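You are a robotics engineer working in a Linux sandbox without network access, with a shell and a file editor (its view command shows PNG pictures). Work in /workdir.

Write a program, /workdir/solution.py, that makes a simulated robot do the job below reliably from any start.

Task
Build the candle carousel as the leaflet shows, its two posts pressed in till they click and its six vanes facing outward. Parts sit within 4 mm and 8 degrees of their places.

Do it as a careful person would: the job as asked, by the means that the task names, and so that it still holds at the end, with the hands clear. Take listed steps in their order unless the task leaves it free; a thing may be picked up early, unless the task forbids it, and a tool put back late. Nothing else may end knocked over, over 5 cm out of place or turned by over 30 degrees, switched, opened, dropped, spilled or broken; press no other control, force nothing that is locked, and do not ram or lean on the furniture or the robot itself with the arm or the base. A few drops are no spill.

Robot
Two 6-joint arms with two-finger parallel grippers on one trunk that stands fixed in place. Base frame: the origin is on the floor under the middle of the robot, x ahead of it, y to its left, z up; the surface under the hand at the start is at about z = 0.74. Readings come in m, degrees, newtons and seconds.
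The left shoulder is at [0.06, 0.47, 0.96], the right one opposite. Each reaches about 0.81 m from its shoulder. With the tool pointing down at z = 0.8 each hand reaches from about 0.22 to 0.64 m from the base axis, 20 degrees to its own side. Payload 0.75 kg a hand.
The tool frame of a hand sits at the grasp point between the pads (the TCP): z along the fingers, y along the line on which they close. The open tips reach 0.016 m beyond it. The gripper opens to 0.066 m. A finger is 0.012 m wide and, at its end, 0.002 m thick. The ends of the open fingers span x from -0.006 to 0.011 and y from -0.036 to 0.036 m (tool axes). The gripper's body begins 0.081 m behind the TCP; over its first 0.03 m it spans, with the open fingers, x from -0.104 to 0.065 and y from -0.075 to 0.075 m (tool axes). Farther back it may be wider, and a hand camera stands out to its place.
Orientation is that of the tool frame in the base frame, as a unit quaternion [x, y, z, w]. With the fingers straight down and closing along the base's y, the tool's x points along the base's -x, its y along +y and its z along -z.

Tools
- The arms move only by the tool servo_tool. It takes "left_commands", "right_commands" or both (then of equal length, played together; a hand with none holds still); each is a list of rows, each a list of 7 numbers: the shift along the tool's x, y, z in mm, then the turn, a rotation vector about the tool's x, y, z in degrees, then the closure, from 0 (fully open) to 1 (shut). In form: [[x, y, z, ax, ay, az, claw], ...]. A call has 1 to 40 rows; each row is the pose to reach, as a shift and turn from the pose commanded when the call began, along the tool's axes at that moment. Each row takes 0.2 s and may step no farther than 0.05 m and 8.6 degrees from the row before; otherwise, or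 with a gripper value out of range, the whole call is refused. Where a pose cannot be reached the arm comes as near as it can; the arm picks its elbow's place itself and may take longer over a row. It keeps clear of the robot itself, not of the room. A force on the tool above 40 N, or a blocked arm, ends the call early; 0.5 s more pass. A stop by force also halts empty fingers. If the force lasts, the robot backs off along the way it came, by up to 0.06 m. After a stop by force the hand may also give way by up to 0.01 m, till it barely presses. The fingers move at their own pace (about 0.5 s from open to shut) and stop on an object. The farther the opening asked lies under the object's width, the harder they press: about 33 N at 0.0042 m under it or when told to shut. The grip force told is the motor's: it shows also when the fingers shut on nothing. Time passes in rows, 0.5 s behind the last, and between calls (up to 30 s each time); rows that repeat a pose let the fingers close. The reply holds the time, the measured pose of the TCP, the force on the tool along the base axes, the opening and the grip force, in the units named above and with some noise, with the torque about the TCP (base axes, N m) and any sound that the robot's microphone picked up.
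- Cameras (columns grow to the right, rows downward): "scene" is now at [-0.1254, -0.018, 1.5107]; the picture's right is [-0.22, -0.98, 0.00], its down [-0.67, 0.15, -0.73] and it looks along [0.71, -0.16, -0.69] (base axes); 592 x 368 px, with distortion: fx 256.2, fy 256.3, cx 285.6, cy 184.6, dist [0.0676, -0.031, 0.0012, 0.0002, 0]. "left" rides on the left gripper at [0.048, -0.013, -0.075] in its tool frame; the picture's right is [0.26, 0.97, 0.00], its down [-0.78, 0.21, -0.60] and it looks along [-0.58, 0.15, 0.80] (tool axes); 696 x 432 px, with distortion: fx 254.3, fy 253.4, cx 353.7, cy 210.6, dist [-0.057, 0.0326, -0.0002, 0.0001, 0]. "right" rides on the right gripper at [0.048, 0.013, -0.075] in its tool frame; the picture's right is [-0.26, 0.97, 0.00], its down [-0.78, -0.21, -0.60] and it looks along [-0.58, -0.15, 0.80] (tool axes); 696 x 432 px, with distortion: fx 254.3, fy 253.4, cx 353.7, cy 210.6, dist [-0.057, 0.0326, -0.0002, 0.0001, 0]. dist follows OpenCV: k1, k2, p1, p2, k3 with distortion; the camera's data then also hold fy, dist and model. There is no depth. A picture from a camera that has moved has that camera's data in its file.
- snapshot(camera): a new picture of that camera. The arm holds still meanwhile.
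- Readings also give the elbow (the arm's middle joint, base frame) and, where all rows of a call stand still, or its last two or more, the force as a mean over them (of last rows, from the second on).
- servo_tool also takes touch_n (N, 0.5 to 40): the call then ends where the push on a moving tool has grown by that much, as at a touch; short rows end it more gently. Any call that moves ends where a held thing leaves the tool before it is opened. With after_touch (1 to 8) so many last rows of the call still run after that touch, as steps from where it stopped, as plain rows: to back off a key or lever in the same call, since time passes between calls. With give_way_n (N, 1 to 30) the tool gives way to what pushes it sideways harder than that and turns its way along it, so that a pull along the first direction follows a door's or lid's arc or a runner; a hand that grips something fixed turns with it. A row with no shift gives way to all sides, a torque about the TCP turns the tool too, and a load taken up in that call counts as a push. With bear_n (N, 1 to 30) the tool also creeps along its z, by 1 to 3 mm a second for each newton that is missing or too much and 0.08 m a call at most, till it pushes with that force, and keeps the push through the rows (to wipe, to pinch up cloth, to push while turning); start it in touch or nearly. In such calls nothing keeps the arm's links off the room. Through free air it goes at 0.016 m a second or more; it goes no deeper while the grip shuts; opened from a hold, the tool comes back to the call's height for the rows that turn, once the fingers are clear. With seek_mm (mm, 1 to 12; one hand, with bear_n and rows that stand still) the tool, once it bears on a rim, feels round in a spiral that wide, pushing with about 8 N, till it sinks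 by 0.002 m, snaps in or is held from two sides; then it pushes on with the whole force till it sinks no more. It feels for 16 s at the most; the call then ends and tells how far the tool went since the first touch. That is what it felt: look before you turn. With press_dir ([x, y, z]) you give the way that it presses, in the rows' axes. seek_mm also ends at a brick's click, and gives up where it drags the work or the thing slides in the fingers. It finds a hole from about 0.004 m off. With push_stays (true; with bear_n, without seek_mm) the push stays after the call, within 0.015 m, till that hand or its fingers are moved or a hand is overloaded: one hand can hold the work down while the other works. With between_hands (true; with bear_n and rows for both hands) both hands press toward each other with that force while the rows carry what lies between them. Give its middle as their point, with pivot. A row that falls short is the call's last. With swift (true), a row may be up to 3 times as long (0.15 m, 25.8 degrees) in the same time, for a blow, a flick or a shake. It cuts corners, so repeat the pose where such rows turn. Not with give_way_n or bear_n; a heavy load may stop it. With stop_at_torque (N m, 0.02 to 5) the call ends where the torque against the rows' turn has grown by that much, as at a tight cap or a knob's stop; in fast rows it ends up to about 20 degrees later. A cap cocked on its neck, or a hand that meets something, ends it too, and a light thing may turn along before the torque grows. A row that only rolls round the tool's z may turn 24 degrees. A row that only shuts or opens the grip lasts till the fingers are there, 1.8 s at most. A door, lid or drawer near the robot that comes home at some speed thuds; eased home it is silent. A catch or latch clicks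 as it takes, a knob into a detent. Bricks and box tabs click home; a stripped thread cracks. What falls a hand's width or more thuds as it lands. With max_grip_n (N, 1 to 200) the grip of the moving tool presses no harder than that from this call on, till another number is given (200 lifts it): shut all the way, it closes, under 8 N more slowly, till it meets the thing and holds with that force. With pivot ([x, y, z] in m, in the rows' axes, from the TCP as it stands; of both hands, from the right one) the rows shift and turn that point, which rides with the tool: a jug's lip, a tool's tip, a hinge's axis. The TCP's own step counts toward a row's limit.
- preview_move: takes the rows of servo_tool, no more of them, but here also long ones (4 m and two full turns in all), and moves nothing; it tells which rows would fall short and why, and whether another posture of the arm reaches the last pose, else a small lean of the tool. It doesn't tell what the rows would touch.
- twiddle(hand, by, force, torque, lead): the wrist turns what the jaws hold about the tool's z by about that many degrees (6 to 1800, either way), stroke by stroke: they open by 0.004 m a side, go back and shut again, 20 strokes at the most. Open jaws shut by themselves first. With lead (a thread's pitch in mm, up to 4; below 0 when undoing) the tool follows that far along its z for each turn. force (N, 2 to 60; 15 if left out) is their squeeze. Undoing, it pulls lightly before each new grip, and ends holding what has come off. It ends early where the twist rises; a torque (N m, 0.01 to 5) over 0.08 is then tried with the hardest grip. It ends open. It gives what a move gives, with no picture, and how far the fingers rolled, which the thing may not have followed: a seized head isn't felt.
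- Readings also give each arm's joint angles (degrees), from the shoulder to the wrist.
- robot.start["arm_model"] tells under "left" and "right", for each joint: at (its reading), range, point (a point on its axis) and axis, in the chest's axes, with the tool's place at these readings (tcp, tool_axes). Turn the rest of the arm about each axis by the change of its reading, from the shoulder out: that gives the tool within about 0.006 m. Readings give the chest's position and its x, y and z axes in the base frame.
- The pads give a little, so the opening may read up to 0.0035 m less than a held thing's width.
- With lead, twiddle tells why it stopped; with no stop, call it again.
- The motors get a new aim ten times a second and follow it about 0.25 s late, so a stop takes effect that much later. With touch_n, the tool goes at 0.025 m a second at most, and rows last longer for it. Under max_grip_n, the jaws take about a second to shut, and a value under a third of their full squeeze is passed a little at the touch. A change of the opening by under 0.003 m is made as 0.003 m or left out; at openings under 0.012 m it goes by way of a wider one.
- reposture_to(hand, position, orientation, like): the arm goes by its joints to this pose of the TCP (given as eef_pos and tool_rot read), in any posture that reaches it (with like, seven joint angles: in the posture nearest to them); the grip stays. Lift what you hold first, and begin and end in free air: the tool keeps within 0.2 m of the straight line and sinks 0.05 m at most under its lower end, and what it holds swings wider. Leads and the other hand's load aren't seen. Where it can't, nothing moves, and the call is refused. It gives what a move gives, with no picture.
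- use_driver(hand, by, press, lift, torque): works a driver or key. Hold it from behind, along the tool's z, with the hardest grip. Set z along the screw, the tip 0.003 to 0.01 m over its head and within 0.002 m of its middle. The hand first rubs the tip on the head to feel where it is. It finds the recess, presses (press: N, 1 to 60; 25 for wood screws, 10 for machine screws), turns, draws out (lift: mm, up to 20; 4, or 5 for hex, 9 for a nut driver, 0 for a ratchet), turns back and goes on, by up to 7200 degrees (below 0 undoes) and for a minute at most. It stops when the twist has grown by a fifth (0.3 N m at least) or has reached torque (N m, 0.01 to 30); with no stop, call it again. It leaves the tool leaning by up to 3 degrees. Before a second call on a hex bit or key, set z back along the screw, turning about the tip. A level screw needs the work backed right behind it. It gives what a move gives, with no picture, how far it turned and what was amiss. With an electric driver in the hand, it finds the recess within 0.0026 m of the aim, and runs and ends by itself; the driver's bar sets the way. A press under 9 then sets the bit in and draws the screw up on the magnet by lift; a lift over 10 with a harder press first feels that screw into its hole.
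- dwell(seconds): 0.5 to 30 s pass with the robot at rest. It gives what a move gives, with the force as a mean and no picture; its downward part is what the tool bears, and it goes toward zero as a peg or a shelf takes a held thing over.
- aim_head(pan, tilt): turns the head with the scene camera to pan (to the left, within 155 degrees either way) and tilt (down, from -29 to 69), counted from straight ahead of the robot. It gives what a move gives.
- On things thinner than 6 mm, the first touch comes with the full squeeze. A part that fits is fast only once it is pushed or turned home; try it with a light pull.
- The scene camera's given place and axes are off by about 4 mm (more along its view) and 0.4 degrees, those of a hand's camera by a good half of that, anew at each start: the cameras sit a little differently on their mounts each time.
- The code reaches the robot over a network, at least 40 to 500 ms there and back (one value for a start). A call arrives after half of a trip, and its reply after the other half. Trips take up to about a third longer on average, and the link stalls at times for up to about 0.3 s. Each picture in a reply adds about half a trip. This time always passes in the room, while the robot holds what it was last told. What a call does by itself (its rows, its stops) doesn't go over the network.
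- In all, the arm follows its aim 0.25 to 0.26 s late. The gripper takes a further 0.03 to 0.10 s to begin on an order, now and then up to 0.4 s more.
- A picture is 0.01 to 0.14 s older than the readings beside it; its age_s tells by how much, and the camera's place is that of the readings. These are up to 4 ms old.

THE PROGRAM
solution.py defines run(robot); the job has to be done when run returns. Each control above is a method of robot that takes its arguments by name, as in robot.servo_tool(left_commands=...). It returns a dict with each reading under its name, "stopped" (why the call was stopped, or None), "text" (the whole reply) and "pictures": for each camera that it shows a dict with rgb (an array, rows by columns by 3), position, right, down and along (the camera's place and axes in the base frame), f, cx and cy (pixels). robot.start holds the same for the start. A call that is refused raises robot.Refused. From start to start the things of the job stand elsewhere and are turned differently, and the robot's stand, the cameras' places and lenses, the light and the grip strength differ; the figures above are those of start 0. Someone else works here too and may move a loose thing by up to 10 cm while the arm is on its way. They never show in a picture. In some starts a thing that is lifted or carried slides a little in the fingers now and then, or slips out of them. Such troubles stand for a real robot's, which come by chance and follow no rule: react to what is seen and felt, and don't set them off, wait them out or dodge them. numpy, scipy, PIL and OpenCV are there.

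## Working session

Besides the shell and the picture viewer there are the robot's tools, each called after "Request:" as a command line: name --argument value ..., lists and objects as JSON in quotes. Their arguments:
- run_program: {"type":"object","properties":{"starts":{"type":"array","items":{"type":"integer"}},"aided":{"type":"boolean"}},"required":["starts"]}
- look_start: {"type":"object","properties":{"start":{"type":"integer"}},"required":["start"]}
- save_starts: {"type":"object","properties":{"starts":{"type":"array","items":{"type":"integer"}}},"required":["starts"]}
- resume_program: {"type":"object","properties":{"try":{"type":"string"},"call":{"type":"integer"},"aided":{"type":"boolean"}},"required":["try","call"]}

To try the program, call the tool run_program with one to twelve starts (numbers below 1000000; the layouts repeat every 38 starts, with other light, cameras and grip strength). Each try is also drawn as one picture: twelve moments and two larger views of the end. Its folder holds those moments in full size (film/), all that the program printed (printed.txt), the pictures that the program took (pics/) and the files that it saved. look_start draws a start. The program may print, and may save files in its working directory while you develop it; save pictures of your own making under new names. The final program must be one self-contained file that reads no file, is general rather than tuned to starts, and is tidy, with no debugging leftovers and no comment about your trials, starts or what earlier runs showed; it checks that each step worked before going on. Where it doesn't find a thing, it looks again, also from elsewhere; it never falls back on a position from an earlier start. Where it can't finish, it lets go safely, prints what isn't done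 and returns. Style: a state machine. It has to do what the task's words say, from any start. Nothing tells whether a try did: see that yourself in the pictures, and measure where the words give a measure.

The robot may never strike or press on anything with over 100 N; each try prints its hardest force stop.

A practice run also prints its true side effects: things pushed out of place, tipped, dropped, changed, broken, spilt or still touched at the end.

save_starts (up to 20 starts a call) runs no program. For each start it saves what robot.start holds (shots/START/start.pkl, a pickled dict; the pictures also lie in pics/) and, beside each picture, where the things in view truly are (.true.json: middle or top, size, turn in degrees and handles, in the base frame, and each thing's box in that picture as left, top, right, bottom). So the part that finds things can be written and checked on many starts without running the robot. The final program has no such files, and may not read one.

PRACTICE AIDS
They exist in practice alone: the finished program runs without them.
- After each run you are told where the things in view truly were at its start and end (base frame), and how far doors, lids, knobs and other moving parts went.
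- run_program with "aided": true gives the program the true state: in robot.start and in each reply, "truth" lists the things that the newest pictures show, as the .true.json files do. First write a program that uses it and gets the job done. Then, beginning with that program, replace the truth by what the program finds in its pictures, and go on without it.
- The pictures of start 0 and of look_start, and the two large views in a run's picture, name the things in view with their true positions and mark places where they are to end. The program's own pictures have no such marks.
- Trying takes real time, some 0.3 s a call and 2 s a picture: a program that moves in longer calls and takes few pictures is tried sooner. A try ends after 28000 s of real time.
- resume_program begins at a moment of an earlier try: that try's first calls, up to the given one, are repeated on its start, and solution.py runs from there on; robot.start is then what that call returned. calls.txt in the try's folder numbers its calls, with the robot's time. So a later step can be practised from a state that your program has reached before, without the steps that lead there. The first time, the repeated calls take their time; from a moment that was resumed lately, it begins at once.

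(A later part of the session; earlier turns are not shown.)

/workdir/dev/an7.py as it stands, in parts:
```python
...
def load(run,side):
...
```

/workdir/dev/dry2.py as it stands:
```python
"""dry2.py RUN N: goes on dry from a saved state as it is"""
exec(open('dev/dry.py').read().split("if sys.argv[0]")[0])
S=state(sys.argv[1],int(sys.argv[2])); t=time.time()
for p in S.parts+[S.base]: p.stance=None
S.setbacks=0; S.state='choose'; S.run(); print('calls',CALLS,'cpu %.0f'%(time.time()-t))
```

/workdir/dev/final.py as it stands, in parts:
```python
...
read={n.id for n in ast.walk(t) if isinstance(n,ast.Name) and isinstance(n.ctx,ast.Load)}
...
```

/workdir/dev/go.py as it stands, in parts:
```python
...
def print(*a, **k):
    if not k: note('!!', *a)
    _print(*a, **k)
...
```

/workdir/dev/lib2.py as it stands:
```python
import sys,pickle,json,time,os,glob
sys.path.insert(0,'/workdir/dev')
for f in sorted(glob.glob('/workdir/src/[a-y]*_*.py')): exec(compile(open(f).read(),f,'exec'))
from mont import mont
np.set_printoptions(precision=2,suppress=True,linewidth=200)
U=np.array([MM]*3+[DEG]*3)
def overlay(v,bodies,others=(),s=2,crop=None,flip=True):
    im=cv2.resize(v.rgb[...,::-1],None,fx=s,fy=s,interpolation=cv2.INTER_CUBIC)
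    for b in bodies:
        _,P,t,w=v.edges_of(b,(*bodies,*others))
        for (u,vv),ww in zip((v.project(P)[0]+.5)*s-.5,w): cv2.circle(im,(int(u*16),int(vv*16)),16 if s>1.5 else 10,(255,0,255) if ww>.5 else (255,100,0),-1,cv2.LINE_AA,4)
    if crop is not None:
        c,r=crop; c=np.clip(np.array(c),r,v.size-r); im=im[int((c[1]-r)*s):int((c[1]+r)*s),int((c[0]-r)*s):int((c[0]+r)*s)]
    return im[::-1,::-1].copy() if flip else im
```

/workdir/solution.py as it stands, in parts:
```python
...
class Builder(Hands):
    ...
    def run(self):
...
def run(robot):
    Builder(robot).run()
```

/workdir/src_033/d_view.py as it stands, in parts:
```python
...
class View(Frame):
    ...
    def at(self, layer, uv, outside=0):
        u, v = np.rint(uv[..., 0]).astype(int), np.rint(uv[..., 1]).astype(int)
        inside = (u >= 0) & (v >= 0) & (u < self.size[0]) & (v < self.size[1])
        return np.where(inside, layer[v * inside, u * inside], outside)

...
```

```bash
cd /workdir; cat src/h_hands.py
```

```text
# ----------------------------------------------------------------------------- what the hands can do

RISE = 0.03 * Z
HANDOVER = 3.0  # what passing a part to the other hand costs, beside awkward postures and narrow room
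SQUEEZE = collections.defaultdict(lambda: 200, tealight=10)
SPINDLE = np.vstack([TURNS[::6, :3, 0] * 5 + Z * z for z in (140, 150, 160)]) * MM  # points round the rotor's top
ANY_WAY = Rotation.from_quat(np.random.default_rng(0).normal(size=(1200, 4))).as_matrix()


def one_grasp(T, width):
    return Grasp(T[None], np.array([width]), np.zeros(1), np.ones(1, bool))


class Hands(Workshop):
    """The skills that the job is made of; each raises Trouble where it sees that it has not worked."""

    def clicks(self):
        return sum(arm.clicks for arm in self.arms)

    def lose(self, part, why):
        """Forgets where a part is, so that it will be looked for, first where it was last."""
        self.carry()
        self.parts.remove(part)
        self.lost.append(part)
        for arm in self.arms:
            arm.held = None if arm.held is part else arm.held
        for rider in self.riders(part):
            rider.parent = rider.seat = None
        raise Trouble(f"a {part.kind} {why}")

    def widest(self, T, width, part, more=()):
        """How far the fingers may open round a part."""
        openings = np.minimum(width + np.array([1, 1.5, 2, 2.5]) * PLAY, FULL_OPENING)
        room = hand_room(np.array([T] * 4), openings, self.things(part) + list(more), 6 * MM)
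        return openings[max(np.sum(np.cumprod(room > 5 * MM)) - 1, 0)]

    def reopen(self, arm, opening):
        """Changes an empty hand's opening, after taking it to where its fingers have room for that."""
        sweep = np.linspace(arm.opening, opening, 8)
        for make_room in (self.retreat, self.retreat, self.park):
            if hand_room(np.array([arm.tool()] * 8), sweep, self.things() + arm.other.bodies(), 8 * MM).min() < 6 * MM:
                make_room(arm)
        arm.grip(opening)

    def sight(self, arm, part, least):
        """Sees where the part that a hand is heading for lies now."""
        view = self.shoot(arm)
        if part.seat:
            self.survey([view], [part.parent] if part.parent.kind in PERIODS else ())
        self.carry()
        hold = holding((2.5, 2.5, 2.5 if part is arm.other.held else 1), 4, lever=part.T[:3, :3] @ part.shape.middle)
        merit, count = self.refit([part], [view], [hold], (8, 6, 4, 3, 2, 2))[0]
        note(f"  sees {part.kind}", gap(part.T, part.prior) / U, "%.2f %d" % (merit, count))
        if merit < least and count > 12 and not part.seat and part is not arm.other.held:
            self.lose(part, "is not where it was")

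    def approach(self, arm, part, G, within):
        """Brings the hand to the pose G on a part, steering by its camera."""
        planned = arm.venture = part.T @ G

        def goal():
            kept = shifted(planned, apply(part.T @ G, TIP) - apply(planned, TIP))
            return kept if strain(arm.solve(part.T @ G)) > strain(arm.solve(kept)) + 1 else part.T @ G

        self.travel(arm, arm.solve(backed(planned)))
        self.sight(arm, part, 0.45)
        for attempt in range(4):
            for _ in range(3):
                arm.line(backed(goal(), 0.012), speed=0.2)
                note("  at 12", gap(inv(goal()) @ arm.tool(), pose(p=-0.012 * Z))[:3] / MM)
                if norm((inv(goal()) @ arm.tool())[:2, 3]) < 3.5 * MM:
                    break
                arm.line(backed(goal(), 0.028))
            arm.line(goal(), speed=0.2)
            arm.relax()
            self.sight(arm, part, 0.35)
            off = apply(inv(goal()) @ arm.tool(), TIP) - TIP
            note("  at 0", off / MM)
            if np.all(np.abs(off) < np.array(within) * MM * (1 + attempt / 4)):
                return
            arm.line(backed(goal(), 0.028))
        raise Trouble(f"the {arm.side} hand does not get to a {part.kind}")

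    def close_on(self, arm, part, G, width, slant=None):
        """Takes a part with the grasp G, and gives its pose in the tool frame.

        With `slant` the hand comes at that pose and width instead, and the closing fingers set the part straight.
        """
        aim, span = slant or (G, width)
        self.reopen(arm, self.widest(part.T @ aim, span, part, arm.other.bodies()))
        self.approach(arm, part, aim, (2.2, 1.6 if part.seat else 2.2, 2.2))
        arm.grip(0, SQUEEZE[part.kind])
        note("  closed", arm.opening, gap(arm.tool(), part.T @ G) / U)
        if not -5.5 * MM < arm.opening - width < 3 * MM:
            self.let_go(arm, width, part)
            if not part.seat and part is not arm.other.held:
                self.lose(part, "escaped the fingers")
            raise Trouble(f"the fingers missed a {part.kind}")
        off = gap(inv(part.T @ G) @ arm.tool() @ pose(p=TIP), pose(p=TIP)) * [1, 0, 1, 0, 1, 0]
        return inv(G @ nudged(pose(p=TIP), off) @ pose(p=-TIP))

    def let_go(self, arm, width, part, pause=False):
        """Opens and draws back; with `pause` the fingers first fence the part in, so that it does not roll off."""
        arm.relax()
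        self.carry()
        arm.held, T = None, arm.tool()
        if pause:
            arm.grip(width + 4 * MM)
            self.robot.dwell(seconds=1.5)
        arm.grip(self.widest(T, width, part, arm.other.bodies()))
        arm.line(backed(T, 0.012), backed(T), speed=0.2)

    def lift(self, arm, least):
        """Draws the held part straight up till it is clear of whatever it stands in or is threaded on."""
        self.carry()
        part, rises = arm.held, np.outer(np.arange(least, 0.07, 0.01), Z)
        room = clearance(part.shape, shifted(part.T, rises), self.things(part), 9 * MM)
        arm.line(shifted(arm.tool(), rises[np.argmax(room > 8 * MM)]), speed=0.15)

    def retreat(self, arm):
        """Takes a hand that is close to something a little way off, where it has the most room."""
        if arm_room(arm, arm.q[None], arm.opening, self.obstacles(arm), 0.015, arm.held)[0] > 0.014:
            return
        T = arm.tool()
        ways = unit(np.array([Z - T[:3, 2], -T[:3, 2], Z, *(0.6 * COMPASS + Z - T[:3, 2])]))
        T = shifted(T, ways[:, None] * np.array([[0.008], [0.018], [0.03]]))
        q = arm.solve(T)
        room = np.full(q.shape[:2], -1.0)
        on = np.abs(q - arm.q).max(2) < 30 * DEG
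        room[on] = arm_room(arm, q[on], arm.opening, self.obstacles(arm), 0.015, arm.held)
        best = np.argmax(room.sum(1) - 1e-4 * np.arange(len(ways)))
        if room[best, -1] > 2 * MM:
            arm.line(T[best, -1], speed=0.15)

    def free_spots(self, radius, *without):
        """Places on the mat that have room for something and that both arms can reach, the best first."""
        spots = grid((0.09, 0.015), (0.3, 0.015), (0, 1)) - X * 0.08
        spots = spots[spots[:, 0] > MAT[0] * MM + 0.02 + radius / 2]
        room = np.min([body.shape.distance(apply(inv(body.T), spots + Z * 0.01), 0.1)
                       for body in (Body(KIT_ITEMS, np.eye(4)), *self.parts) if body not in without], 0)
        far = np.max([norm(spots - arm.stand[:3, 3]) for arm in self.arms], 0)
        return spots[np.argsort(self.whim(10 * far + 80 * np.maximum(radius + 0.02 - room, 0)))[:12]]

    def shed(self, arm):
        """Lets go, just above the mat, of a part that cannot be laid down in a known way."""
        part, R = arm.held, euler("ZY", *(grid((180, 30), (45, 15)) * DEG).T) @ DOWN
        height = np.maximum(-((apply(part.grasp, part.shape.corners) - TIP) @ R[:, 2].T).min(0), 0.015)
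        T = pose(R, self.free_spots(0.05, part)[:, None] + np.outer(height, Z) - R @ TIP).reshape(-1, 4, 4)
        cost = reaching(arm, T, one_grasp(np.eye(4), 0.04), 0.05 * Z, self.things(part))[0]
        T = T[np.argmin(cost + np.linspace(0, 1, len(T)) + 30 * T[:, 2, 3])]
        self.park(arm.other)
        self.travel(arm, arm.solve(shifted(T, 0.05 * Z)))
        arm.line(T, speed=0.15)
        self.let_go(arm, part.width + PLAY, part)
        self.lose(part, "had to be left on the mat")

    def check_grip(self, arm):
        if arm.opening < 1.5 * MM and arm.held.width > 5 * MM:
            self.lose(arm.held, "slipped from the fingers")

    def made_out(self, arm, views):
        """Sees how the held part lies in the fingers, and tells whether that is clear."""
        self.check_grip(arm)
        before = arm.held.grasp
        merit = self.feel(arm, views)
        if self.state != "build_in": note("  holds %.2f" % merit, arm.opening, apply(inv(arm.held.grasp), TIP) / MM, inv(arm.held.grasp)[:3, 2])
        self.slid = (gap(arm.held.grasp, before) / U).round(1), round(merit, 2)
        return merit > (0.38 if arm.opening > arm.held.width - 6 * MM else 0.6)

    def check_hold(self, *arms):
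        """Looks at the part in the first arm's hand, with the cameras of all of them."""
        if not self.made_out(arms[0], [self.shoot(arm) for arm in arms]):
            raise Trouble(f"a {arms[0].held.kind} cannot be made out in the fingers")

    def pick(self, arm, part, G, width, slant=None):
        self.park(arm.other)
        part.grasp, part.width = self.close_on(arm, part, G, width, slant), width
        arm.held, part.clicked, part.failures = part, False, 0
        part.parent = part.seat = part.stance = None
        self.lift(arm, RISE[2])
        self.check_hold(arm)

    def hand_over(self, giver, G, width):
        """Passes the held part to the other hand, which takes it with the grasp G."""
        part, taker = giver.held, giver.other
        middle = self.deck.T[1, 3]
        places = [(x, middle + y, z) for x in (-0.14, -0.08) for y in (-0.1, 0, 0.1) for z in (0.13, 0.2, 0.27)]
        T = pose(ANY_WAY, np.array(places)[:, None] - ANY_WAY @ part.shape.middle).reshape(-1, 4, 4)
        q = np.array([giver.solve(T @ inv(part.grasp)), giver.solve(backed(T @ inv(part.grasp))),
                      taker.solve(T @ G), taker.solve(backed(T @ G))])
        cost = self.whim(strain(q).sum(0) / 2 + 4 * T[:, 2, 3] + 0.1 * norm(q[0] - giver.q))
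        few = np.argsort(np.nan_to_num(cost, nan=np.inf))[:min(np.isfinite(cost).sum(), 400)]
        for arm, postures in zip((giver, giver, taker, taker), q):
            few = few[arm_room(arm, postures[few], width + PLAY, self.things(part), 0.03, arm.held) > 0.025]
        if not len(few):
            raise Trouble(f"the hands find no place to pass a {part.kind}")
        note("meet", cost[few[0]], T[few[0], :3, 3] / MM, q[0, few[0]] / DEG, q[2, few[0]] / DEG)
        self.park(taker)
        self.travel(giver, q[0, few[0]])
        giver.relax()
        self.check_hold(giver)
        grasp = self.close_on(taker, part, G, width)
        giver.held, taker.held, given = None, part, part.width
        part.grasp, part.width, part.failures = grasp, width, 0
        self.let_go(giver, given, part)
        self.check_hold(taker, giver)
        self.park(giver)

    def resting_places(self, part):
        """Poses in which a part would lie free and steady on the mat, the best first."""
        R = attitudes(part.kind)
        height = R[:, 2] @ part.shape.middle - (part.shape.corners @ R[:, 2].T).min(0)
        R = R[height < height.min() + 1.5 * MM] if part.kind != "rotor" else R[R[:, 2, 2] > 0.85]
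        R = (R[:, None] @ SYMMETRY[part.kind][:, :3, :3]).reshape(-1, 3, 3)
        R = R[self.chance.permutation(len(R))[:300]]
        lying = pose(R, -R @ part.shape.middle * [1, 1, 0] - np.outer((part.shape.corners @ R[:, 2].T).min(0), Z))
        T = shifted(lying, self.free_spots(part.shape.radius, part)[:, None] + 1 * MM * Z).reshape(-1, 4, 4)
        others = [Body(KIT_ITEMS, np.eye(4)), *(other for other in self.parts if other is not part)]
        on_mat = apply(T, part.shape.corners)[..., 0].min(1) > (MAT[0] + 15) * MM
        return T[on_mat][clearance(part.shape, T[on_mat], others, 0.012) > 0.01]

    def lay_down(self, arm):
        """Puts the held part on the mat, where it has room and both hands can reach it; tells whether it could."""
        part, places = arm.held, self.resting_places(arm.held)
        for height in np.array([0, 2, 4, 7]) * MM:
            T = shifted(places, height * Z)
            cost = reaching(arm, T, one_grasp(inv(part.grasp), part.width), RISE, self.things(part))[0]
            if cost.min(initial=np.inf) < 8:
                break
        else:
            return False
        goal = T[np.argmin(cost + np.linspace(0, 1, len(T)))]
        self.park(arm.other)
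        self.travel(arm, arm.solve(shifted(goal, RISE) @ inv(part.grasp)))
        self.check_hold(arm)
        arm.line(shifted(goal, 6 * MM * Z) @ inv(part.grasp), speed=0.15)
        for _ in range(3):
            self.carry()
            if part.T[2, 3] - goal[2, 3] > 0.5 * MM:
                arm.sink(-Z * (part.T[2, 3] - goal[2, 3] + 2.5 * MM))
        self.let_go(arm, part.width, part, pause=True)
        self.confirm(part, [self.shoot(arm)])
        return True

    def confirm(self, part, views, watched=()):
        """Sees where a part has come to rest."""
        hold = holding(3, 5, lever=part.T[:3, :3] @ part.shape.middle)
        self.survey(views, watched)
        merit, count = self.refit([part], views, [hold], (8, 6, 4, 3, 2, 2))[0]
        note(f"  rests", gap(part.T, part.prior) / U, "%.2f %d" % (merit, count), part.T[:3, 3] / MM, part.T[:3, 2] / DEG, "base", self.base_merit, gap(self.base.T, np.eye(4)) / U)
        if merit < 0.35 and count > 12:
            self.lose(part, "did not stay where it was put")

    def watch(self, arm, marks, more=()):
        """Brings the other hand's camera to where it sees some points, and gives the arms that look."""
        q = self.vantage(arm.other, marks, [((arm.tool() @ arm.lens())[:3, 3], 2)], more)
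        if q is None:
            return [arm]
        self.travel(arm.other, q)
        arm.other.relax()
        return [arm, arm.other]

    def find_lean(self, arm, rotor):
        """Sees from two sides how the rotor leans, before the part in the other hand comes down and hides its spindle."""
        views, held = [], arm.other.held
        for _ in range(2):
            self.peer(arm, apply(rotor.T, SPINDLE), views, [Body(held.shape, held.T)])
        rotor.stance = None
        for _ in range(2 if views else 0):
            self.survey(views, [rotor])
        rotor.stance = rotor.local
        note("  lean", rotor.T[:2, 2] / DEG, [(view.T[:3, 3] / MM).round().tolist() for view in views])

    def measure(self, arm, eyes, watched):
        """Sees how the held part, and what it is to go on, now lie."""
        views = [self.shoot(eye) for eye in eyes[::-1]]
        self.survey(views, watched)
        if not self.made_out(arm, views):
            raise Trouble(f"a {arm.held.kind} cannot be made out in the fingers")
        self.slid += ((gap(self.base.T, np.eye(4)) / U)[[0, 1, 5]].round(1), *(np.r_[part.T[:2, 2], yaw_of(part.T)].round(3) / DEG for part in watched))

    def enter(self, arm, look, mouth, tries=7):
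        """Pecks till the held part has gone in, with a look from above the hole before each try.

        `mouth` gives the part's pose where it just begins to go in, its leading point, and how high it may rise.
        """
        part = arm.held

        def off():
            """How far the part is above the mouth, and beside it."""
            self.carry()
            T, point, _ = mouth()
            miss = apply(part.T - T, point)
            return miss @ T[:3, 2], miss - T[:3, 2] * (miss @ T[:3, 2])

        for _ in range(tries):
            up, headroom = mouth()[0][:3, 2], mouth()[2]
            if off()[0] < headroom - 2.5 * MM:
                arm.line(shifted(arm.tool(), up * (headroom - off()[0])), speed=0.15)
                arm.relax()
            look()
            note("  above", np.r_[off()[1][:2], off()[0]] / MM, *self.slid)
            T, _, headroom = mouth()
            T, up = T @ inv(part.grasp), T[:3, 2]
            if norm(off()[1]) > 0.02 or hand_room(T[None], arm.opening, self.things(part), 2 * MM) < -1 * MM:
                raise Trouble(f"the place for a {part.kind} has moved")
            for _ in range(2 if headroom > 7 * MM else 0):
                arm.peck(shifted(T, 4.5 * MM * up), 6.5 * MM * up, learning=True)
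                note("  peck", 0, 3.5, np.r_[off()[1][:2], off()[0]] / MM)
                if norm(off()[1]) < 1.2 * MM:
                    break
            arm.peck(shifted(T, -3.5 * MM * up), 9.5 * MM * up, learning=False)
            if off()[0] < -0.8 * MM:
                look()
            level, aside = off()
            note("  peck", 0, -3.5, np.r_[aside[:2], level] / MM, *self.slid)
            for _ in range(2):
                if -2.5 * MM < level < -0.8 * MM and norm(aside) < 3 * MM:
                    arm.sink(-4 * MM * up - 0.5 * aside, -1.5 * up)
                    look()
                    level, aside = off()
                    note("    coax", np.r_[aside[:2], level] / MM, *self.slid)
            if level <= -2.5 * MM and norm(aside) < 4.5 * MM:
                return
        raise Trouble(f"a {part.kind} does not find its way in")

    def push_home(self, arm, look, home, within):
        """Slides the held part down till it is home or goes no farther, and tells how far above home it is."""
        part, last = arm.held, np.inf
        for force in (0, 2, 3, 4, 5, 6):
            self.carry()
            up, miss = home()[:3, 2], gap(part.T, home())
            above = miss[:3] @ up
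            if above < within or (last - above < 0.5 * MM and above < within + 1 * MM):
                break
            last = above
            twist = about(part.T[:3, 3], turn(-0.7 * miss[3:] * (norm(miss[3:]) > 2 * DEG) * (part.kind == "vane")))
            arm.sink(-0.5 * miss[:3] - up * (0.5 * above + 1.5 * MM), -force * up, twist)
            look()
            note("  push", (part.T[:3, 3] - home()[:3, 3]) / MM, gap(part.T, home())[3:] / DEG, *self.slid)
        return (part.T - home())[:3, 3] @ up

    def press(self, post):
        """Presses on the top of a post that stands in its hole, with shut fingers, till it clicks."""
        tilts = np.arange(-40, 41, 8) * DEG
        axes = turn(Y, tilts) @ DOWN
        touching = TIP + np.outer(np.clip(-tilts / (16 * DEG), -1, 1), X * 4 * MM)  # the tips' lowest part
        hover = pose(axes, Z * (post.shape.high[2] + 4 * MM) - (axes @ touching[..., None])[..., 0])
        ways = Grasp(hover, np.zeros(len(hover)), 2 * tilts ** 2, None)
        costs = self.whim(np.array([reaching(arm, post.T @ TURNS, ways, -0.008 * Z, self.things(post))
                                    + ways.cost[:, None] for arm in self.arms]))
        if not np.isfinite(costs.min()):
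            raise Trouble("no hand reaches the top of a post")
        a, i, k = np.unravel_index(np.argmin(costs), costs.shape)
        arm, G = self.arms[a], TURNS[k] @ hover[i]
        note("press", arm.side, costs.min(), G[:3, 2])
        self.park(arm.other)
        self.reopen(arm, 0)
        before = self.clicks()
        self.approach(arm, post, G, (1.8, 1.4, 2.5))
        inward = unit((self.base.T - post.T)[:3, 3] * [1, 1, 0])
        try:
            arm.sink(-Z * ((arm.tool() - post.T @ G)[2, 3] + 5 * MM))
            for force in (6, 13, 20, 26, 31, 34):
                off = (arm.tool() - post.T @ G)[:3, 3] + 4 * MM * Z
                if self.clicks() == before and norm(off[:2]) < 5.5 * MM and off[2] > -6 * MM:
                    arm.bear(force * (0.04 * inward - Z))
                    post.failures += force == 34
                    note("  bear", force, (arm.tool() - post.T @ G)[:3, 3] / MM + 4 * Z, arm.reply[arm.side + "_mean force"])
            arm.relax()
        finally:
            post.clicked = self.clicks() > before
            post.stance = post.seat.T if post.clicked else None
        arm.line(shifted(arm.tool(), 0.03 * Z))
        arm.grip(FULL_OPENING)
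        if post.clicked:
            self.survey([self.shoot(arm)], [post])
        else:
            self.confirm(post, [self.shoot(arm)])

    def surroundings(self, parent, *without):
        """What a hand has to keep clear of while the rotor or the hub turns; the hub turns with the rotor."""
        hubs = [part for part in self.parts if part.kind == "hub" and part is not parent and self.riders(part)]
        return self.things(*without) + [Body(SWEEP, hub.T) for hub in hubs]

    def revolve(self, parent, by, shift=np.zeros(3)):
        """Turns the rotor or the hub about its axis, by as much of the angle as a free hand can, and shifts it.

        The hub is lifted a little meanwhile, so that it does not take the rotor along.
        """
        grasps, spins, rise = GRASPS[parent.kind], SYMMETRY[parent.kind], 5 * MM * Z * (parent.kind == "hub")
        at_first, later = self.surroundings(parent, parent), self.surroundings(parent, parent, *self.riders(parent))
        for share in (1, 0.5, 0.25):
            arc = about(parent.T[:3, 3], turn(parent.T[:3, 2], np.linspace(0, by * share, 7)))
            arc, options = shifted(arc, np.linspace(0, shift, 7)), []
            for arm in (arm for arm in self.arms if not arm.held):
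                cost = reaching(arm, parent.T @ spins, grasps, rise, [body for body in at_first if body is not arm.other.held])
                cost = self.whim(cost + (grasps.cost + 2 * ~grasps.firm)[:, None])
                for n in np.argsort(cost, None)[:min(np.isfinite(cost).sum(), 60)]:
                    i, k = np.unravel_index(n, cost.shape)
                    G, width = spins[k] @ grasps.T[i], grasps.width[i]
                    more = reaching(arm, arc[2::2] @ parent.T, one_grasp(G, width), rise,
                                    [body for body in later if body is not arm.other.held]).max()
                    if np.abs(np.diff(arm.solve(arc @ parent.T @ G), axis=0)).max() < 40 * DEG:
                        options.append((cost[i, k] + more, arm, G, width))
            cost, arm, G, width = min(options, key=lambda option: option[0], default=[np.inf] * 4)
            if np.isfinite(cost):
                break
        else:
            raise Trouble(f"no hand can turn the {parent.kind}")
        note("revolve", parent.kind, by / DEG, share, arm.side, parent.kind, cost, apply(G, TIP) / MM, (parent.T @ G)[:3, 2])
        self.park(arm.other)
        self.close_on(arm, parent, G, width)
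        start = arm.tool()
        arm.line(*shifted(arc @ start, rise), shifted(arc[-1] @ start, rise / 5), speed=0.2)
        turned = gap(arm.tool(), start)[3:] @ parent.T[:3, 2]
        parent.local = shifted(parent.local, shift) @ pose(turn(Z, turned))
        self.let_go(arm, width, parent)
        self.survey([self.shoot(arm)], [parent])
        note("  turned", turned / DEG, yaw_of(parent.T) / DEG)

    def nudge(self, rotor, by):
        """Turns the rotor under the vanes, by pushing a tree along with the fingertips; tells whether a hand has room.

        A tree gives way the more, the higher up it is pushed.
        """
        options, wanted = [], about(rotor.T[:3, 3], turn(Z, by))
        for tree, height in itertools.product(self.riders(rotor), (0.015, 0.022, 0.027, 0.034)):
            point = apply(tree.T, Z * height)
            way = apply(wanted, point) - point
            T = pose(PUSHING, point - unit(way) * 0.02 - PUSHING @ TIP)
            T = T[hand_room(T, NOTCH, self.things(), 3 * MM) > 1.5 * MM]
            for arm in self.arms if len(T) else ():
                ways = Grasp(T, np.full(len(T), NOTCH - PLAY), None, None)
                cost = reaching(arm, np.eye(4)[None], ways, way + 0.014 * unit(way), self.things(tree))[:, 0]
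                cost = self.whim(cost + 6 * np.abs(T[:, :3, 1] @ unit(way)) + 2 * np.abs(T[:, 2, 1]) + (height / 0.022) ** 4)
                options.append((cost.min(), arm, tree, T[np.argmin(cost)], unit(way)))
        cost, arm, tree, start, way = min(options, key=lambda option: option[0], default=[np.inf] * 5)
        if not np.isfinite(cost):
            return False
        note("revolve", rotor.kind, by / DEG, 1, arm.side, "push", cost, apply(start, TIP) / MM, start[:3, 2], start[:3, 1], way)
        steps, aim = np.outer(np.arange(0, 0.05, 0.0005), way), yaw_of(rotor.T) + by
        touching = clearance(tree.shape, shifted(wanted @ tree.T, -steps), hand_bodies(start, NOTCH)[:2], MM) < -0.5 * MM
        end = shifted(start, steps[np.argmax(touching)])
        self.park(arm.other)
        self.reopen(arm, NOTCH)
        arm.venture = start
        self.travel(arm, arm.solve(backed(start)))
        for T in (backed(start, 0.015), start):
            self.shoot(arm)
            arm.line(T, speed=0.1)
        for _ in range(4):
            arm.line(end, speed=0.1)
            note("  shove", apply(arm.tool() - end, TIP) / MM)
            arm.line(start, speed=0.15)
            seen = self.find_turn(rotor, [self.shoot(arm)]) > 0.7
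            short = wrapped(aim - yaw_of(rotor.T), np.pi) * np.sign(by)
            end = shifted(end, way * min(short * TREE_HOLES[0][0], 3.5) * MM)
            if not seen or short < 2 * DEG or hand_room(end[None], NOTCH, self.things(tree), 2 * MM) < 1 * MM:
                break
        arm.line(backed(start), speed=0.2)
        return True
```

```bash
cd /workdir; diff src_032/g_shop.py src/g_shop.py; diff src_032/b_shape.py src/b_shape.py; diff src_032/f_plan.py src/f_plan.py; ls runs/032_start72 | head -60 | tr '\n' ' '; grep "^==" runs/032_start72/notes.txt | awk '{print $2,$3}' | tr '\n' ';' | cut -c1-2500
```

```text
47,48c47,48
<     def obstacles(self, arm, *without):
<         return self.things(arm.held, *without) + self.unknown + arm.other.bodies()
---
>     def obstacles(self, arm, berth=BERTH):
>         return self.things(arm.held) + self.unknown + arm.other.bodies(berth)
108,109c108,112
<         obstacles, margins = self.obstacles(arm), (0.015, 0.006) if np.isfinite(q).all() else ()
<         path = next(filter(None, (route(arm, q, obstacles, margin, self.chance) for margin in margins)), None)
---
>         if not np.isfinite(q).all():
>             raise Trouble(f"the {arm.side} arm does not reach so far")
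>         apart = arm_room(arm, np.array([arm.q, q]), arm.opening, arm.other.bodies(), 0.04).min()
>         obstacles = self.obstacles(arm, np.clip(apart - 0.01, 0, BERTH))
>         path = route(arm, q, obstacles, 0.015, self.chance) or route(arm, q, self.obstacles(arm, 0), 0.006, self.chance)
116a120
>         """Takes an arm to its rest; the other one goes first where it stands in the way and has the freer way itself."""
117a122,125
>             own, other = (arm_room(each, np.linspace(each.q, each.rest, 16), each.opening, each.other.bodies(), 0.02).min()
>                           for each in (arm, arm.other))
>             if own < min(other - 0.01, 0):
>                 self.travel(arm.other, arm.other.rest)
148c156,158
<                         hidden |= body.shape.hides(apply(inv(body.T), marks), apply(inv(body.T), eye[i]), body.halo)
---
>                         local = apply(inv(body.T), marks)
>                         outside = body.shape.distance(local, MM) > 0
>                         hidden |= outside & body.shape.hides(local, apply(inv(body.T), eye[i]), body.halo)
294a305,324
>     def find_turn(self, rotor, views):
>         """Sees closely how the rotor is turned, by fitting its trees from one guess after another; gives their merit."""
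>         trees, fits = self.riders(rotor), []
>         for tree in trees:
>             tree.local = tree.seat.T
>         self.survey(views, [rotor])
>         first = rotor.local
>         for guess in sorted(range(-88, 89, 8), key=abs):
>             rotor.local = first @ pose(turn(Z, guess * DEG))
>             self.carry()
>             self.refit([rotor], views, [holding(0.3, (0.3, 0.3, 6))])
>             shares, counts = np.array([agreement(views, tree, self.parts) for tree in trees]).T
>             fits.append((shares @ counts / (counts.sum() + 10), rotor.local))
>             if fits[-1][0] > 0.75:
>                 break
>         merit, rotor.local = max(fits, key=lambda found: found[0])
>         self.carry()
>         note("  turn", yaw_of(rotor.T) / DEG, merit, len(fits))
>         return merit
> 
309c339
<             part.grasp = inv(tool) @ T
---
>             part.T = T
319,320c349,350
<             score = sum(Evidence(view, part.kind, (), 3).score(tries)[:, 0] for view in views)
<             for k in np.argsort(-score)[:24:4]:
---
>             score = np.mean([Evidence(view, part.kind, (), 3).score(tries)[:, 0] for view in views], 0)
>             for k in np.argsort(5 * np.hypot(x, z) - score)[:24:3]:
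322,323c352,353
<                 if better > merit + 0.08:
<                     merit, T = better, there
---
>                 if better > max(merit + 0.08, 0.55):
>                     merit, T = settled(there)
47,48c47,48
<         for R in (np.eye(3), across):
<             found += pinches((0, 0, 7), 6.8, any_way[np.abs(any_way) > 70], (3,), R, 0.5, False, both)
---
>         for R, tilt in itertools.product((np.eye(3), across), any_way[np.abs(any_way) > 70]):
>             found += pinches((0, 0, min(abs(tilt) / 20, 7)), 6.8, (tilt,), (3,), R, 0.5, False, both)
52c52,54
<     fits = hand_room(found.T, found.width + PLAY, [Body(SHAPES[kind], np.eye(4))], 2 * MM) > 0.5 * MM
---
>     itself = [Body(SHAPES[kind], np.eye(4))]
>     fits = hand_room(found.T, found.width + PLAY, itself, 2 * MM) > 0.5 * MM
>     fits &= (found.width > 0.01) | (hand_room(found.T, found.width + 3 * MM, itself, 2 * MM) > 0.6 * MM)
63,64c65,66
<         local = inv(body.T) @ T
<         near = np.flatnonzero(body.shape.distance(apply(local, shape.middle), shape.radius + far) < shape.radius + far)
---
>         local, span = inv(body.T) @ T, shape.radius + far + body.berth
>         near = np.flatnonzero(body.shape.distance(apply(local, shape.middle), span) < span)
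66c68
<             distance = body.shape.distance(apply(local[some], shape.skin).reshape(-1, 3), far)
---
>             distance = body.shape.distance(apply(local[some], shape.skin).reshape(-1, 3), far + body.berth) - body.berth
calls.txt film film.png log.pkl notes.txt pics printed.txt solution.py state_0000.pkl state_0004.pkl state_0064.pkl state_0074.pkl state_0110.pkl state_0121.pkl state_0153.pkl state_0164.pkl state_0197.pkl state_0209.pkl state_0220.pkl state_0231.pkl state_0259.pkl state_0270.pkl state_0305.pkl state_0322.pkl state_0333.pkl state_0349.pkl state_0376.pkl state_0401.pkl state_0413.pkl state_0444.pkl state_0460.pkl state_0477.pkl state_0503.pkl state_0518.pkl state_0529.pkl state_0570.pkl state_0573.pkl state_0585.pkl state_0589.pkl state_0627.pkl state_0642.pkl state_0653.pkl state_0713.pkl state_0731.pkl state_0765.pkl state_0776.pkl state_0799.pkl state_0810.pkl state_0828.pkl state_0916.pkl state_0920.pkl state_0946.pkl state_0957.pkl state_1019.pkl state_1020.pkl state_1021.pkl state_1022.pkl state_1023.pkl state_1024.pkl state_1025.pkl look_round n=0;choose n=4;take_stock n=4;choose n=64;fetch n=64;deliver n=74;build_in n=74;choose n=110;fetch n=110;deliver n=121;build_in n=121;choose n=153;fetch n=153;deliver n=164;build_in n=164;choose n=197;fetch n=197;deliver n=209;set_down n=209;choose n=220;fetch n=220;deliver n=231;build_in n=231;choose n=259;fetch n=259;deliver n=270;build_in n=270;choose n=305;click n=305;choose n=322;fetch n=322;deliver n=333;deliver n=349;build_in n=349;choose n=376;click n=376;choose n=401;fetch n=401;deliver n=413;build_in n=413;choose n=444;fetch n=444;choose n=460;fetch n=460;deliver n=477;build_in n=477;choose n=503;fetch n=503;choose n=518;fetch n=518;deliver n=529;build_in n=529;mend n=570;choose n=573;fetch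 n=573;mend n=585;choose n=589;deliver n=589;build_in n=589;choose n=627;align n=627;choose n=642;fetch n=642;deliver n=653;build_in n=653;choose n=713;fetch n=713;deliver n=731;build_in n=731;choose n=765;fetch n=765;deliver n=776;build_in n=776;choose n=799;fetch n=799;deliver n=810;deliver n=828;build_in n=828;mend n=916;choose n=920;deliver n=920;build_in n=920;choose n=946;fetch n=946;deliver n=957;build_in n=957;choose n=1019;fetch n=1019;mend n=1020;mend n=1021;mend n=1022;mend n=1023;mend n=1024;mend n=1025;mend n=1026;mend n=1027;mend n=1028;mend n=1029;
```

```bash
cd /workdir; export OMP_NUM_THREADS=1; cat dev/p1.py | head -20; grep -n "on_level" src/*; sed -i 's/^S=state(sys.argv\[1\]/Body.berth=0.0; Workshop.find_turn=lambda *a:1\nS=state(sys.argv[1]/' dev/dry2.py
(timeout 170 python dev/dry2.py 032_start72 1021 > /tmp/d1.txt 2>&1 &) ; timeout 170 python dev/dry2.py 032_start72 259 > /tmp/d2.txt 2>&1; cut -c1-220 /tmp/d1.txt | head -40; echo ------; cut -c1-220 /tmp/d2.txt | head -50
```

```text
exec(open('dev/lib2.py').read())
def note(*a): pass
class Fake:
    start=pickle.load(open('shots/3/start.pkl','rb'))
def staged(by,upto,bx=.48,spin=0):
    """a builder with all seats before `upto` filled and the racked parts at home"""
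    s=Builder(Fake()); s.deck.T=inv(pose(p=(bx,by,MAT_HEIGHT))); s.unknown=[]; s.kit.shape=BENCH
    for a in s.arms: a.stand=s.deck.T@a.shoulder; a.q=a.rest
    for seat in SEATS[:upto]:
        p=Part(seat.kind,s.home(seat)@pose(turn(Z,spin*(seat.kind in PERIODS)))); p.seat,p.parent,p.clicked=seat,s.parent_of(seat),True; p.local=inv(p.parent.T)@p.T; s.parts.append(p)
    for kind in ('post','tree','bridge','rotor'):
        for *at,_ in RACKED[kind][:COUNTS[kind]-len(s.built(kind))]: s.parts.append(Part(kind,pose(p=np.array(at)*MM)))
    if not s.built('hub'): s.parts.append(Part('hub',pose(p=(.015,.175,0))))
    return s
def desc(G): return '%s/%s'%(np.rint(apply(G,TIP)/MM).astype(int),G[:3,2].round(1))
def chain(s,kind,part,verbose=True):
    grasps,spins=GRASPS[kind],SYMMETRY[kind]; goals=s.goals(part,True); later,where=s.prospects(kind,goals); best=(np.inf,)
    for a,arm in enumerate(s.arms):
        c=reaching(arm,part.T@spins,grasps,RISE,s.things(part)); t=c+later[a][:,None]; i,k=np.unravel_index(np.argmin(t),t.shape)
        if t[i,k]<best[0]: best=(t[i,k],a,i,c[i,k])
src/d_view.py:72:    def on_level(self, uv, z):

vane r 5.4 [ 0 -2 29] [ 0.4 -0.3 -0.9] d1.5/inf 
vane r 7.8 [50  3 27] [-0.5 -0.4 -0.8] dinf/7.2 dinf/3.4 d0.3/inf 
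vane r 8.5 [49  2 27] [-0.7 -0.1 -0.7] rev 59*1 r hub 1.4 
vane r 4.9 [49  2 27] [-0.7 -0.1 -0.7] dinf/4.0 d0.5/inf align: the fingers missed a hub
rev -15*1 r hub 0.8 align: the fingers missed a hub
rev -15*1 r hub 1.1 align: the fingers missed a hub
rev -15*1 r hub 2.1 align: the fingers missed a hub
rev -15*1 r hub 2.1 align: the fingers missed a hub
rev -15*1 r hub 2.9 align: the fingers missed a hub
rev -15*1 r hub 3.0 calls [276] cpu 50
------

post l 1.0 [  4   0 100] [ 0.6  0.  -0.8] d0.3/inf press 0.2 
post l 4.7 [ 0 -5 57] [-0.  -0.9 -0.5] dinf/3.5 d0.0/inf press 0.0 
rotor l 5.1 [ 0  5 82] [ 0.3  0.8 -0.5] d4.4/6.3 
tree l 4.8 [ 3 -1 37] [ 0.6 -0.2 -0.8] rev -59*1 r rotor 0.3 
tree l 1.3 [ 3 -1 37] [ 0.6 -0.2 -0.8] d0.5/inf 
tree l 6.5 [ 2 -3 37] [ 0.3 -0.6 -0.8] rev 150*1 r rotor 0.6 
tree l 1.4 [ 2 -3 37] [ 0.3 -0.6 -0.8] d0.4/inf align: the fingers missed a rotor
rev -60*1 r rotor 0.3 align: the fingers missed a rotor
rev -60*1 r rotor 0.6 align: the fingers missed a rotor
rev -60*1 r rotor 1.1 
bridge r 1.6 [0 1 2] [-0.   0.3 -1. ] d1.1/inf 
hub l 3.4 [-4  1 21] [ 0.3 -0.7 -0.6] d0.8/inf 
vane r 2.1 [ 0 -2 29] [ 0.   0.1 -1. ] d1.4/inf 
vane r 5.2 [49  2 27] [ 0.1  0.5 -0.9] dinf/4.3 d0.8/inf 
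vane r 4.4 [ 0 -2 29] [ 0.4 -0.3 -0.9] d0.7/inf 
vane r 6.5 [ 0 -1 31] [-0.3  0.3 -0.9] rev -29*1 r hub 0.7 
vane r 3.5 [ 0 -1 31] [-0.3  0.3 -0.9] d1.9/inf 
vane r 7.5 [49  2 27] [-0.2 -0.4 -0.9] rev -29*1 r hub 0.8 
vane r 4.9 [49  2 27] [-0.2 -0.4 -0.9] dinf/4.3 d0.8/inf 
vane r 8.2 [50  3 27] [-0.7  0.2 -0.7] dinf/7.4 dinf/3.5 d0.1/inf rev -35*1 r push 4.9 rev -35*1 r push 4.9 rev -35*1 r push 4.9 
```

```bash
cd /workdir; export OMP_NUM_THREADS=1; sed -n 66,80p src/d_view.py; cat dev/spy.py | cut -c1-200 | head -40; ls -ld --time-style=full-iso src_03* runs/03[0-2]_* | awk '{print $6,substr($7,1,8),$9}' | head -40; for r in runs/032_*; do echo $r $(grep "^==" $r/notes.txt | tail -1); done
```

```text
        return Q[..., :2] / np.maximum(Q[..., 2:], 1e-3) * self.f + self.c, Q[..., 2]

    def rays(self, uv):
        xy = (np.asarray(uv, float) - self.c) / self.f
        return unit(np.concatenate([xy, np.ones_like(xy[..., :1])], -1)) @ self.T[:3, :3].T

    def on_level(self, uv, z):
        ray = self.rays(uv)
        return self.T[:3, 3] + ray * ((z - self.T[2, 3]) / np.minimum(ray[..., 2], -1e-3))[..., None]

    def at(self, layer, uv, outside=0):
        u, v = np.rint(uv[..., 0]).astype(int), np.rint(uv[..., 1]).astype(int)
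        inside = (u >= 0) & (v >= 0) & (u < self.size[0]) & (v < self.size[1])
        return np.where(inside, layer[v * inside, u * inside], outside)

import pickle, time, os, traceback, copy
np.set_printoptions(precision=2, suppress=True, linewidth=200)
U = np.array([MM] * 3 + [DEG] * 3)
class Spy:
    """dev: logs every call"""
    def __init__(s, robot):
        s.r, s.start, s.n, s.log, s.Refused, s.t, s.truth = robot, robot.start, 0, [], robot.Refused, 0, robot.start.get('truth')
    def __getattr__(s, name):
        if name.startswith('__'): raise AttributeError(name)
        def call(**kw):
            out = getattr(s.r, name)(**kw); s.n += 1; s.t = out.get('time_s', s.t)
            if out.get('truth'): s.truth = out['truth']
            s.log.append((s.n, name, kw, {k: v for k, v in out.items() if k not in ('pictures',)}))
            extra = [l for l in out['text'].split('\n') if l and l.split(':')[0].replace('left_', '').replace('right_', '') not in
                     ('time_s', 'eef_pos', 'tool_rot', 'contact_force', 'wrist_torque', 'grip_width', 'grasp_force', 'joint angles', 'elbow', 'mean force', 'chest position', 'chest axes', 'head pan, t
            if extra and name != 'snapshot': note(f'   [{s.n}] {name}:', ' | '.join(extra)[:400])
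            return out
        return call
def overlay(v, bodies, others=(), s=2, crop=None, flip=True):
    im = cv2.resize(v.rgb[..., ::-1], None, fx=s, fy=s, interpolation=cv2.INTER_CUBIC)
    for b in bodies:
        _, P, t, w = v.edges_of(b, (*bodies, *others))
        for (u, vv), ww in zip((v.project(P)[0] + .5) * s - .5, w): cv2.circle(im, (int(u * 16), int(vv * 16)), 16 if s > 1.5 else 10, (255, 0, 255) if ww > .5 else (255, 100, 0), -1, cv2.LINE_AA, 4)
    if crop is not None:
        c, r = crop; c = np.clip(np.array(c), r, v.size - r); im = im[int((c[1] - r) * s):int((c[1] + r) * s), int((c[0] - r) * s):int((c[0] + r) * s)]
    return im[::-1, ::-1].copy() if flip else im
SHOTS = {}
_shoot = Workshop.shoot
def shoot(self, arm):
    v = _shoot(self, arm); v.n = self.robot.n
    SHOTS[v.n] = dict(side=arm.side, T=v.T.copy(), q=arm.q.copy(), tool=arm.tool(), opening=arm.opening, parts=[(p.kind, p.T.copy()) for p in self.parts],
                      screens=[([*FINGERS, PALM, UPPER_ARM, FOREARM, DECK].index(b.shape), b.T.copy(), b.halo) for b in v.screens])
    return v
Workshop.shoot = shoot
def named():
    out = {id(v): k for k, v in globals().items() if isinstance(v, (Shape, type)) and not k.startswith('_')}
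    out.update({id(v): f'SHAPES[{k!r}]' for k, v in SHAPES.items()}); out.update({id(v): f'FINGERS[{k}]' for k, v in enumerate(FINGERS)})
    return out
def dump(shop):
    names = named()
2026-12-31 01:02:14 runs/030_start40
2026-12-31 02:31:29 runs/031_start102
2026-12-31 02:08:14 runs/031_start107
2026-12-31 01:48:11 runs/031_start47
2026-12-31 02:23:22 runs/031_start50
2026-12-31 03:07:09 runs/031_start67
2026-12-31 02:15:54 runs/031_start76
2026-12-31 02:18:52 runs/031_start78
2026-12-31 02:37:59 runs/031_start81
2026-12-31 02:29:50 runs/031_start93
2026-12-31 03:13:14 runs/031_start95
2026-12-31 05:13:26 runs/032_start131
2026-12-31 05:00:04 runs/032_start145
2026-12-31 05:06:06 runs/032_start39
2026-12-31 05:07:34 runs/032_start48
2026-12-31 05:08:50 runs/032_start54
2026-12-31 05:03:42 runs/032_start59
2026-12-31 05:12:50 runs/032_start61
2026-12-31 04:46:51 runs/032_start62
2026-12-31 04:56:37 runs/032_start71
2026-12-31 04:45:15 runs/032_start72
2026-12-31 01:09:14 src_031
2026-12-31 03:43:15 src_032
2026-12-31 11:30:08 src_033
runs/032_start131 == None n=1333 t=2844.3 cpu=519
runs/032_start145 == None n=1379 t=2444.2 cpu=598
runs/032_start39 == None n=1329 t=2579.1 cpu=507
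runs/032_start48 == None n=1494 t=2785.1 cpu=542
runs/032_start54 == None n=1388 t=2596.6 cpu=492
runs/032_start59 == None n=1357 t=2600.5 cpu=482
runs/032_start61 == None n=1624 t=2650.1 cpu=565
runs/032_start62 == None n=1052 t=1936.5 cpu=433
runs/032_start71 == None n=1237 t=2200.4 cpu=437
runs/032_start72 == mend n=1029 t=1736.8 cpu=391
```

```bash
cd /workdir; export OMP_NUM_THREADS=1; python - <<'EOF'
s=open('src/d_view.py').read()
a=s.index('    def on_level'); b=s.index('    def at(self, layer')
open('src/d_view.py','w').write(s[:a]+s[b:])
EOF
python dev/final.py; grep -n "slid\b\|base_merit\|note(\|checkpoint\|traceback\|open(" solution.py | grep -v reopen | head
timeout 100 python - <<'EOF' 2>&1 | cut -c1-160 | tail -8
import pickle,importlib.util,time
t=time.time()
sp=importlib.util.spec_from_file_location('s','solution.py'); m=importlib.util.module_from_spec(sp); sp.loader.exec_module(m)
class R:
    Refused=KeyError
    start=pickle.load(open('shots/3/start.pkl','rb'))
    n=0
    def __getattr__(s,k):
        def call(**kw):
            R.n+=1
            if R.n>5: raise SystemExit(f'ok {k} {time.time()-t:.0f}s')
            print(k); return dict(R.start,stopped=None,text=R.start.get('text',''))
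        return call
m.run(R())
EOF
rm -rf src_033; cp -r src src_033; cp solution.py dev/final_033.py
```

```text
2603 lines
undefined set()
unused []
attrs unread set()
longest [125, 125, 125, 126, 127, 127, 128, 129]
1560:        """Follows the base, which may have slid or been moved, and some built parts, which may have leaned or spun."""
1621:        """Finds how a held part lies in the fingers, between which it may have slid and swung."""
servo_tool
servo_tool
aim_head
snapshot
servo_tool
take_stock: the right arm fell short
ok servo_tool 3s
```

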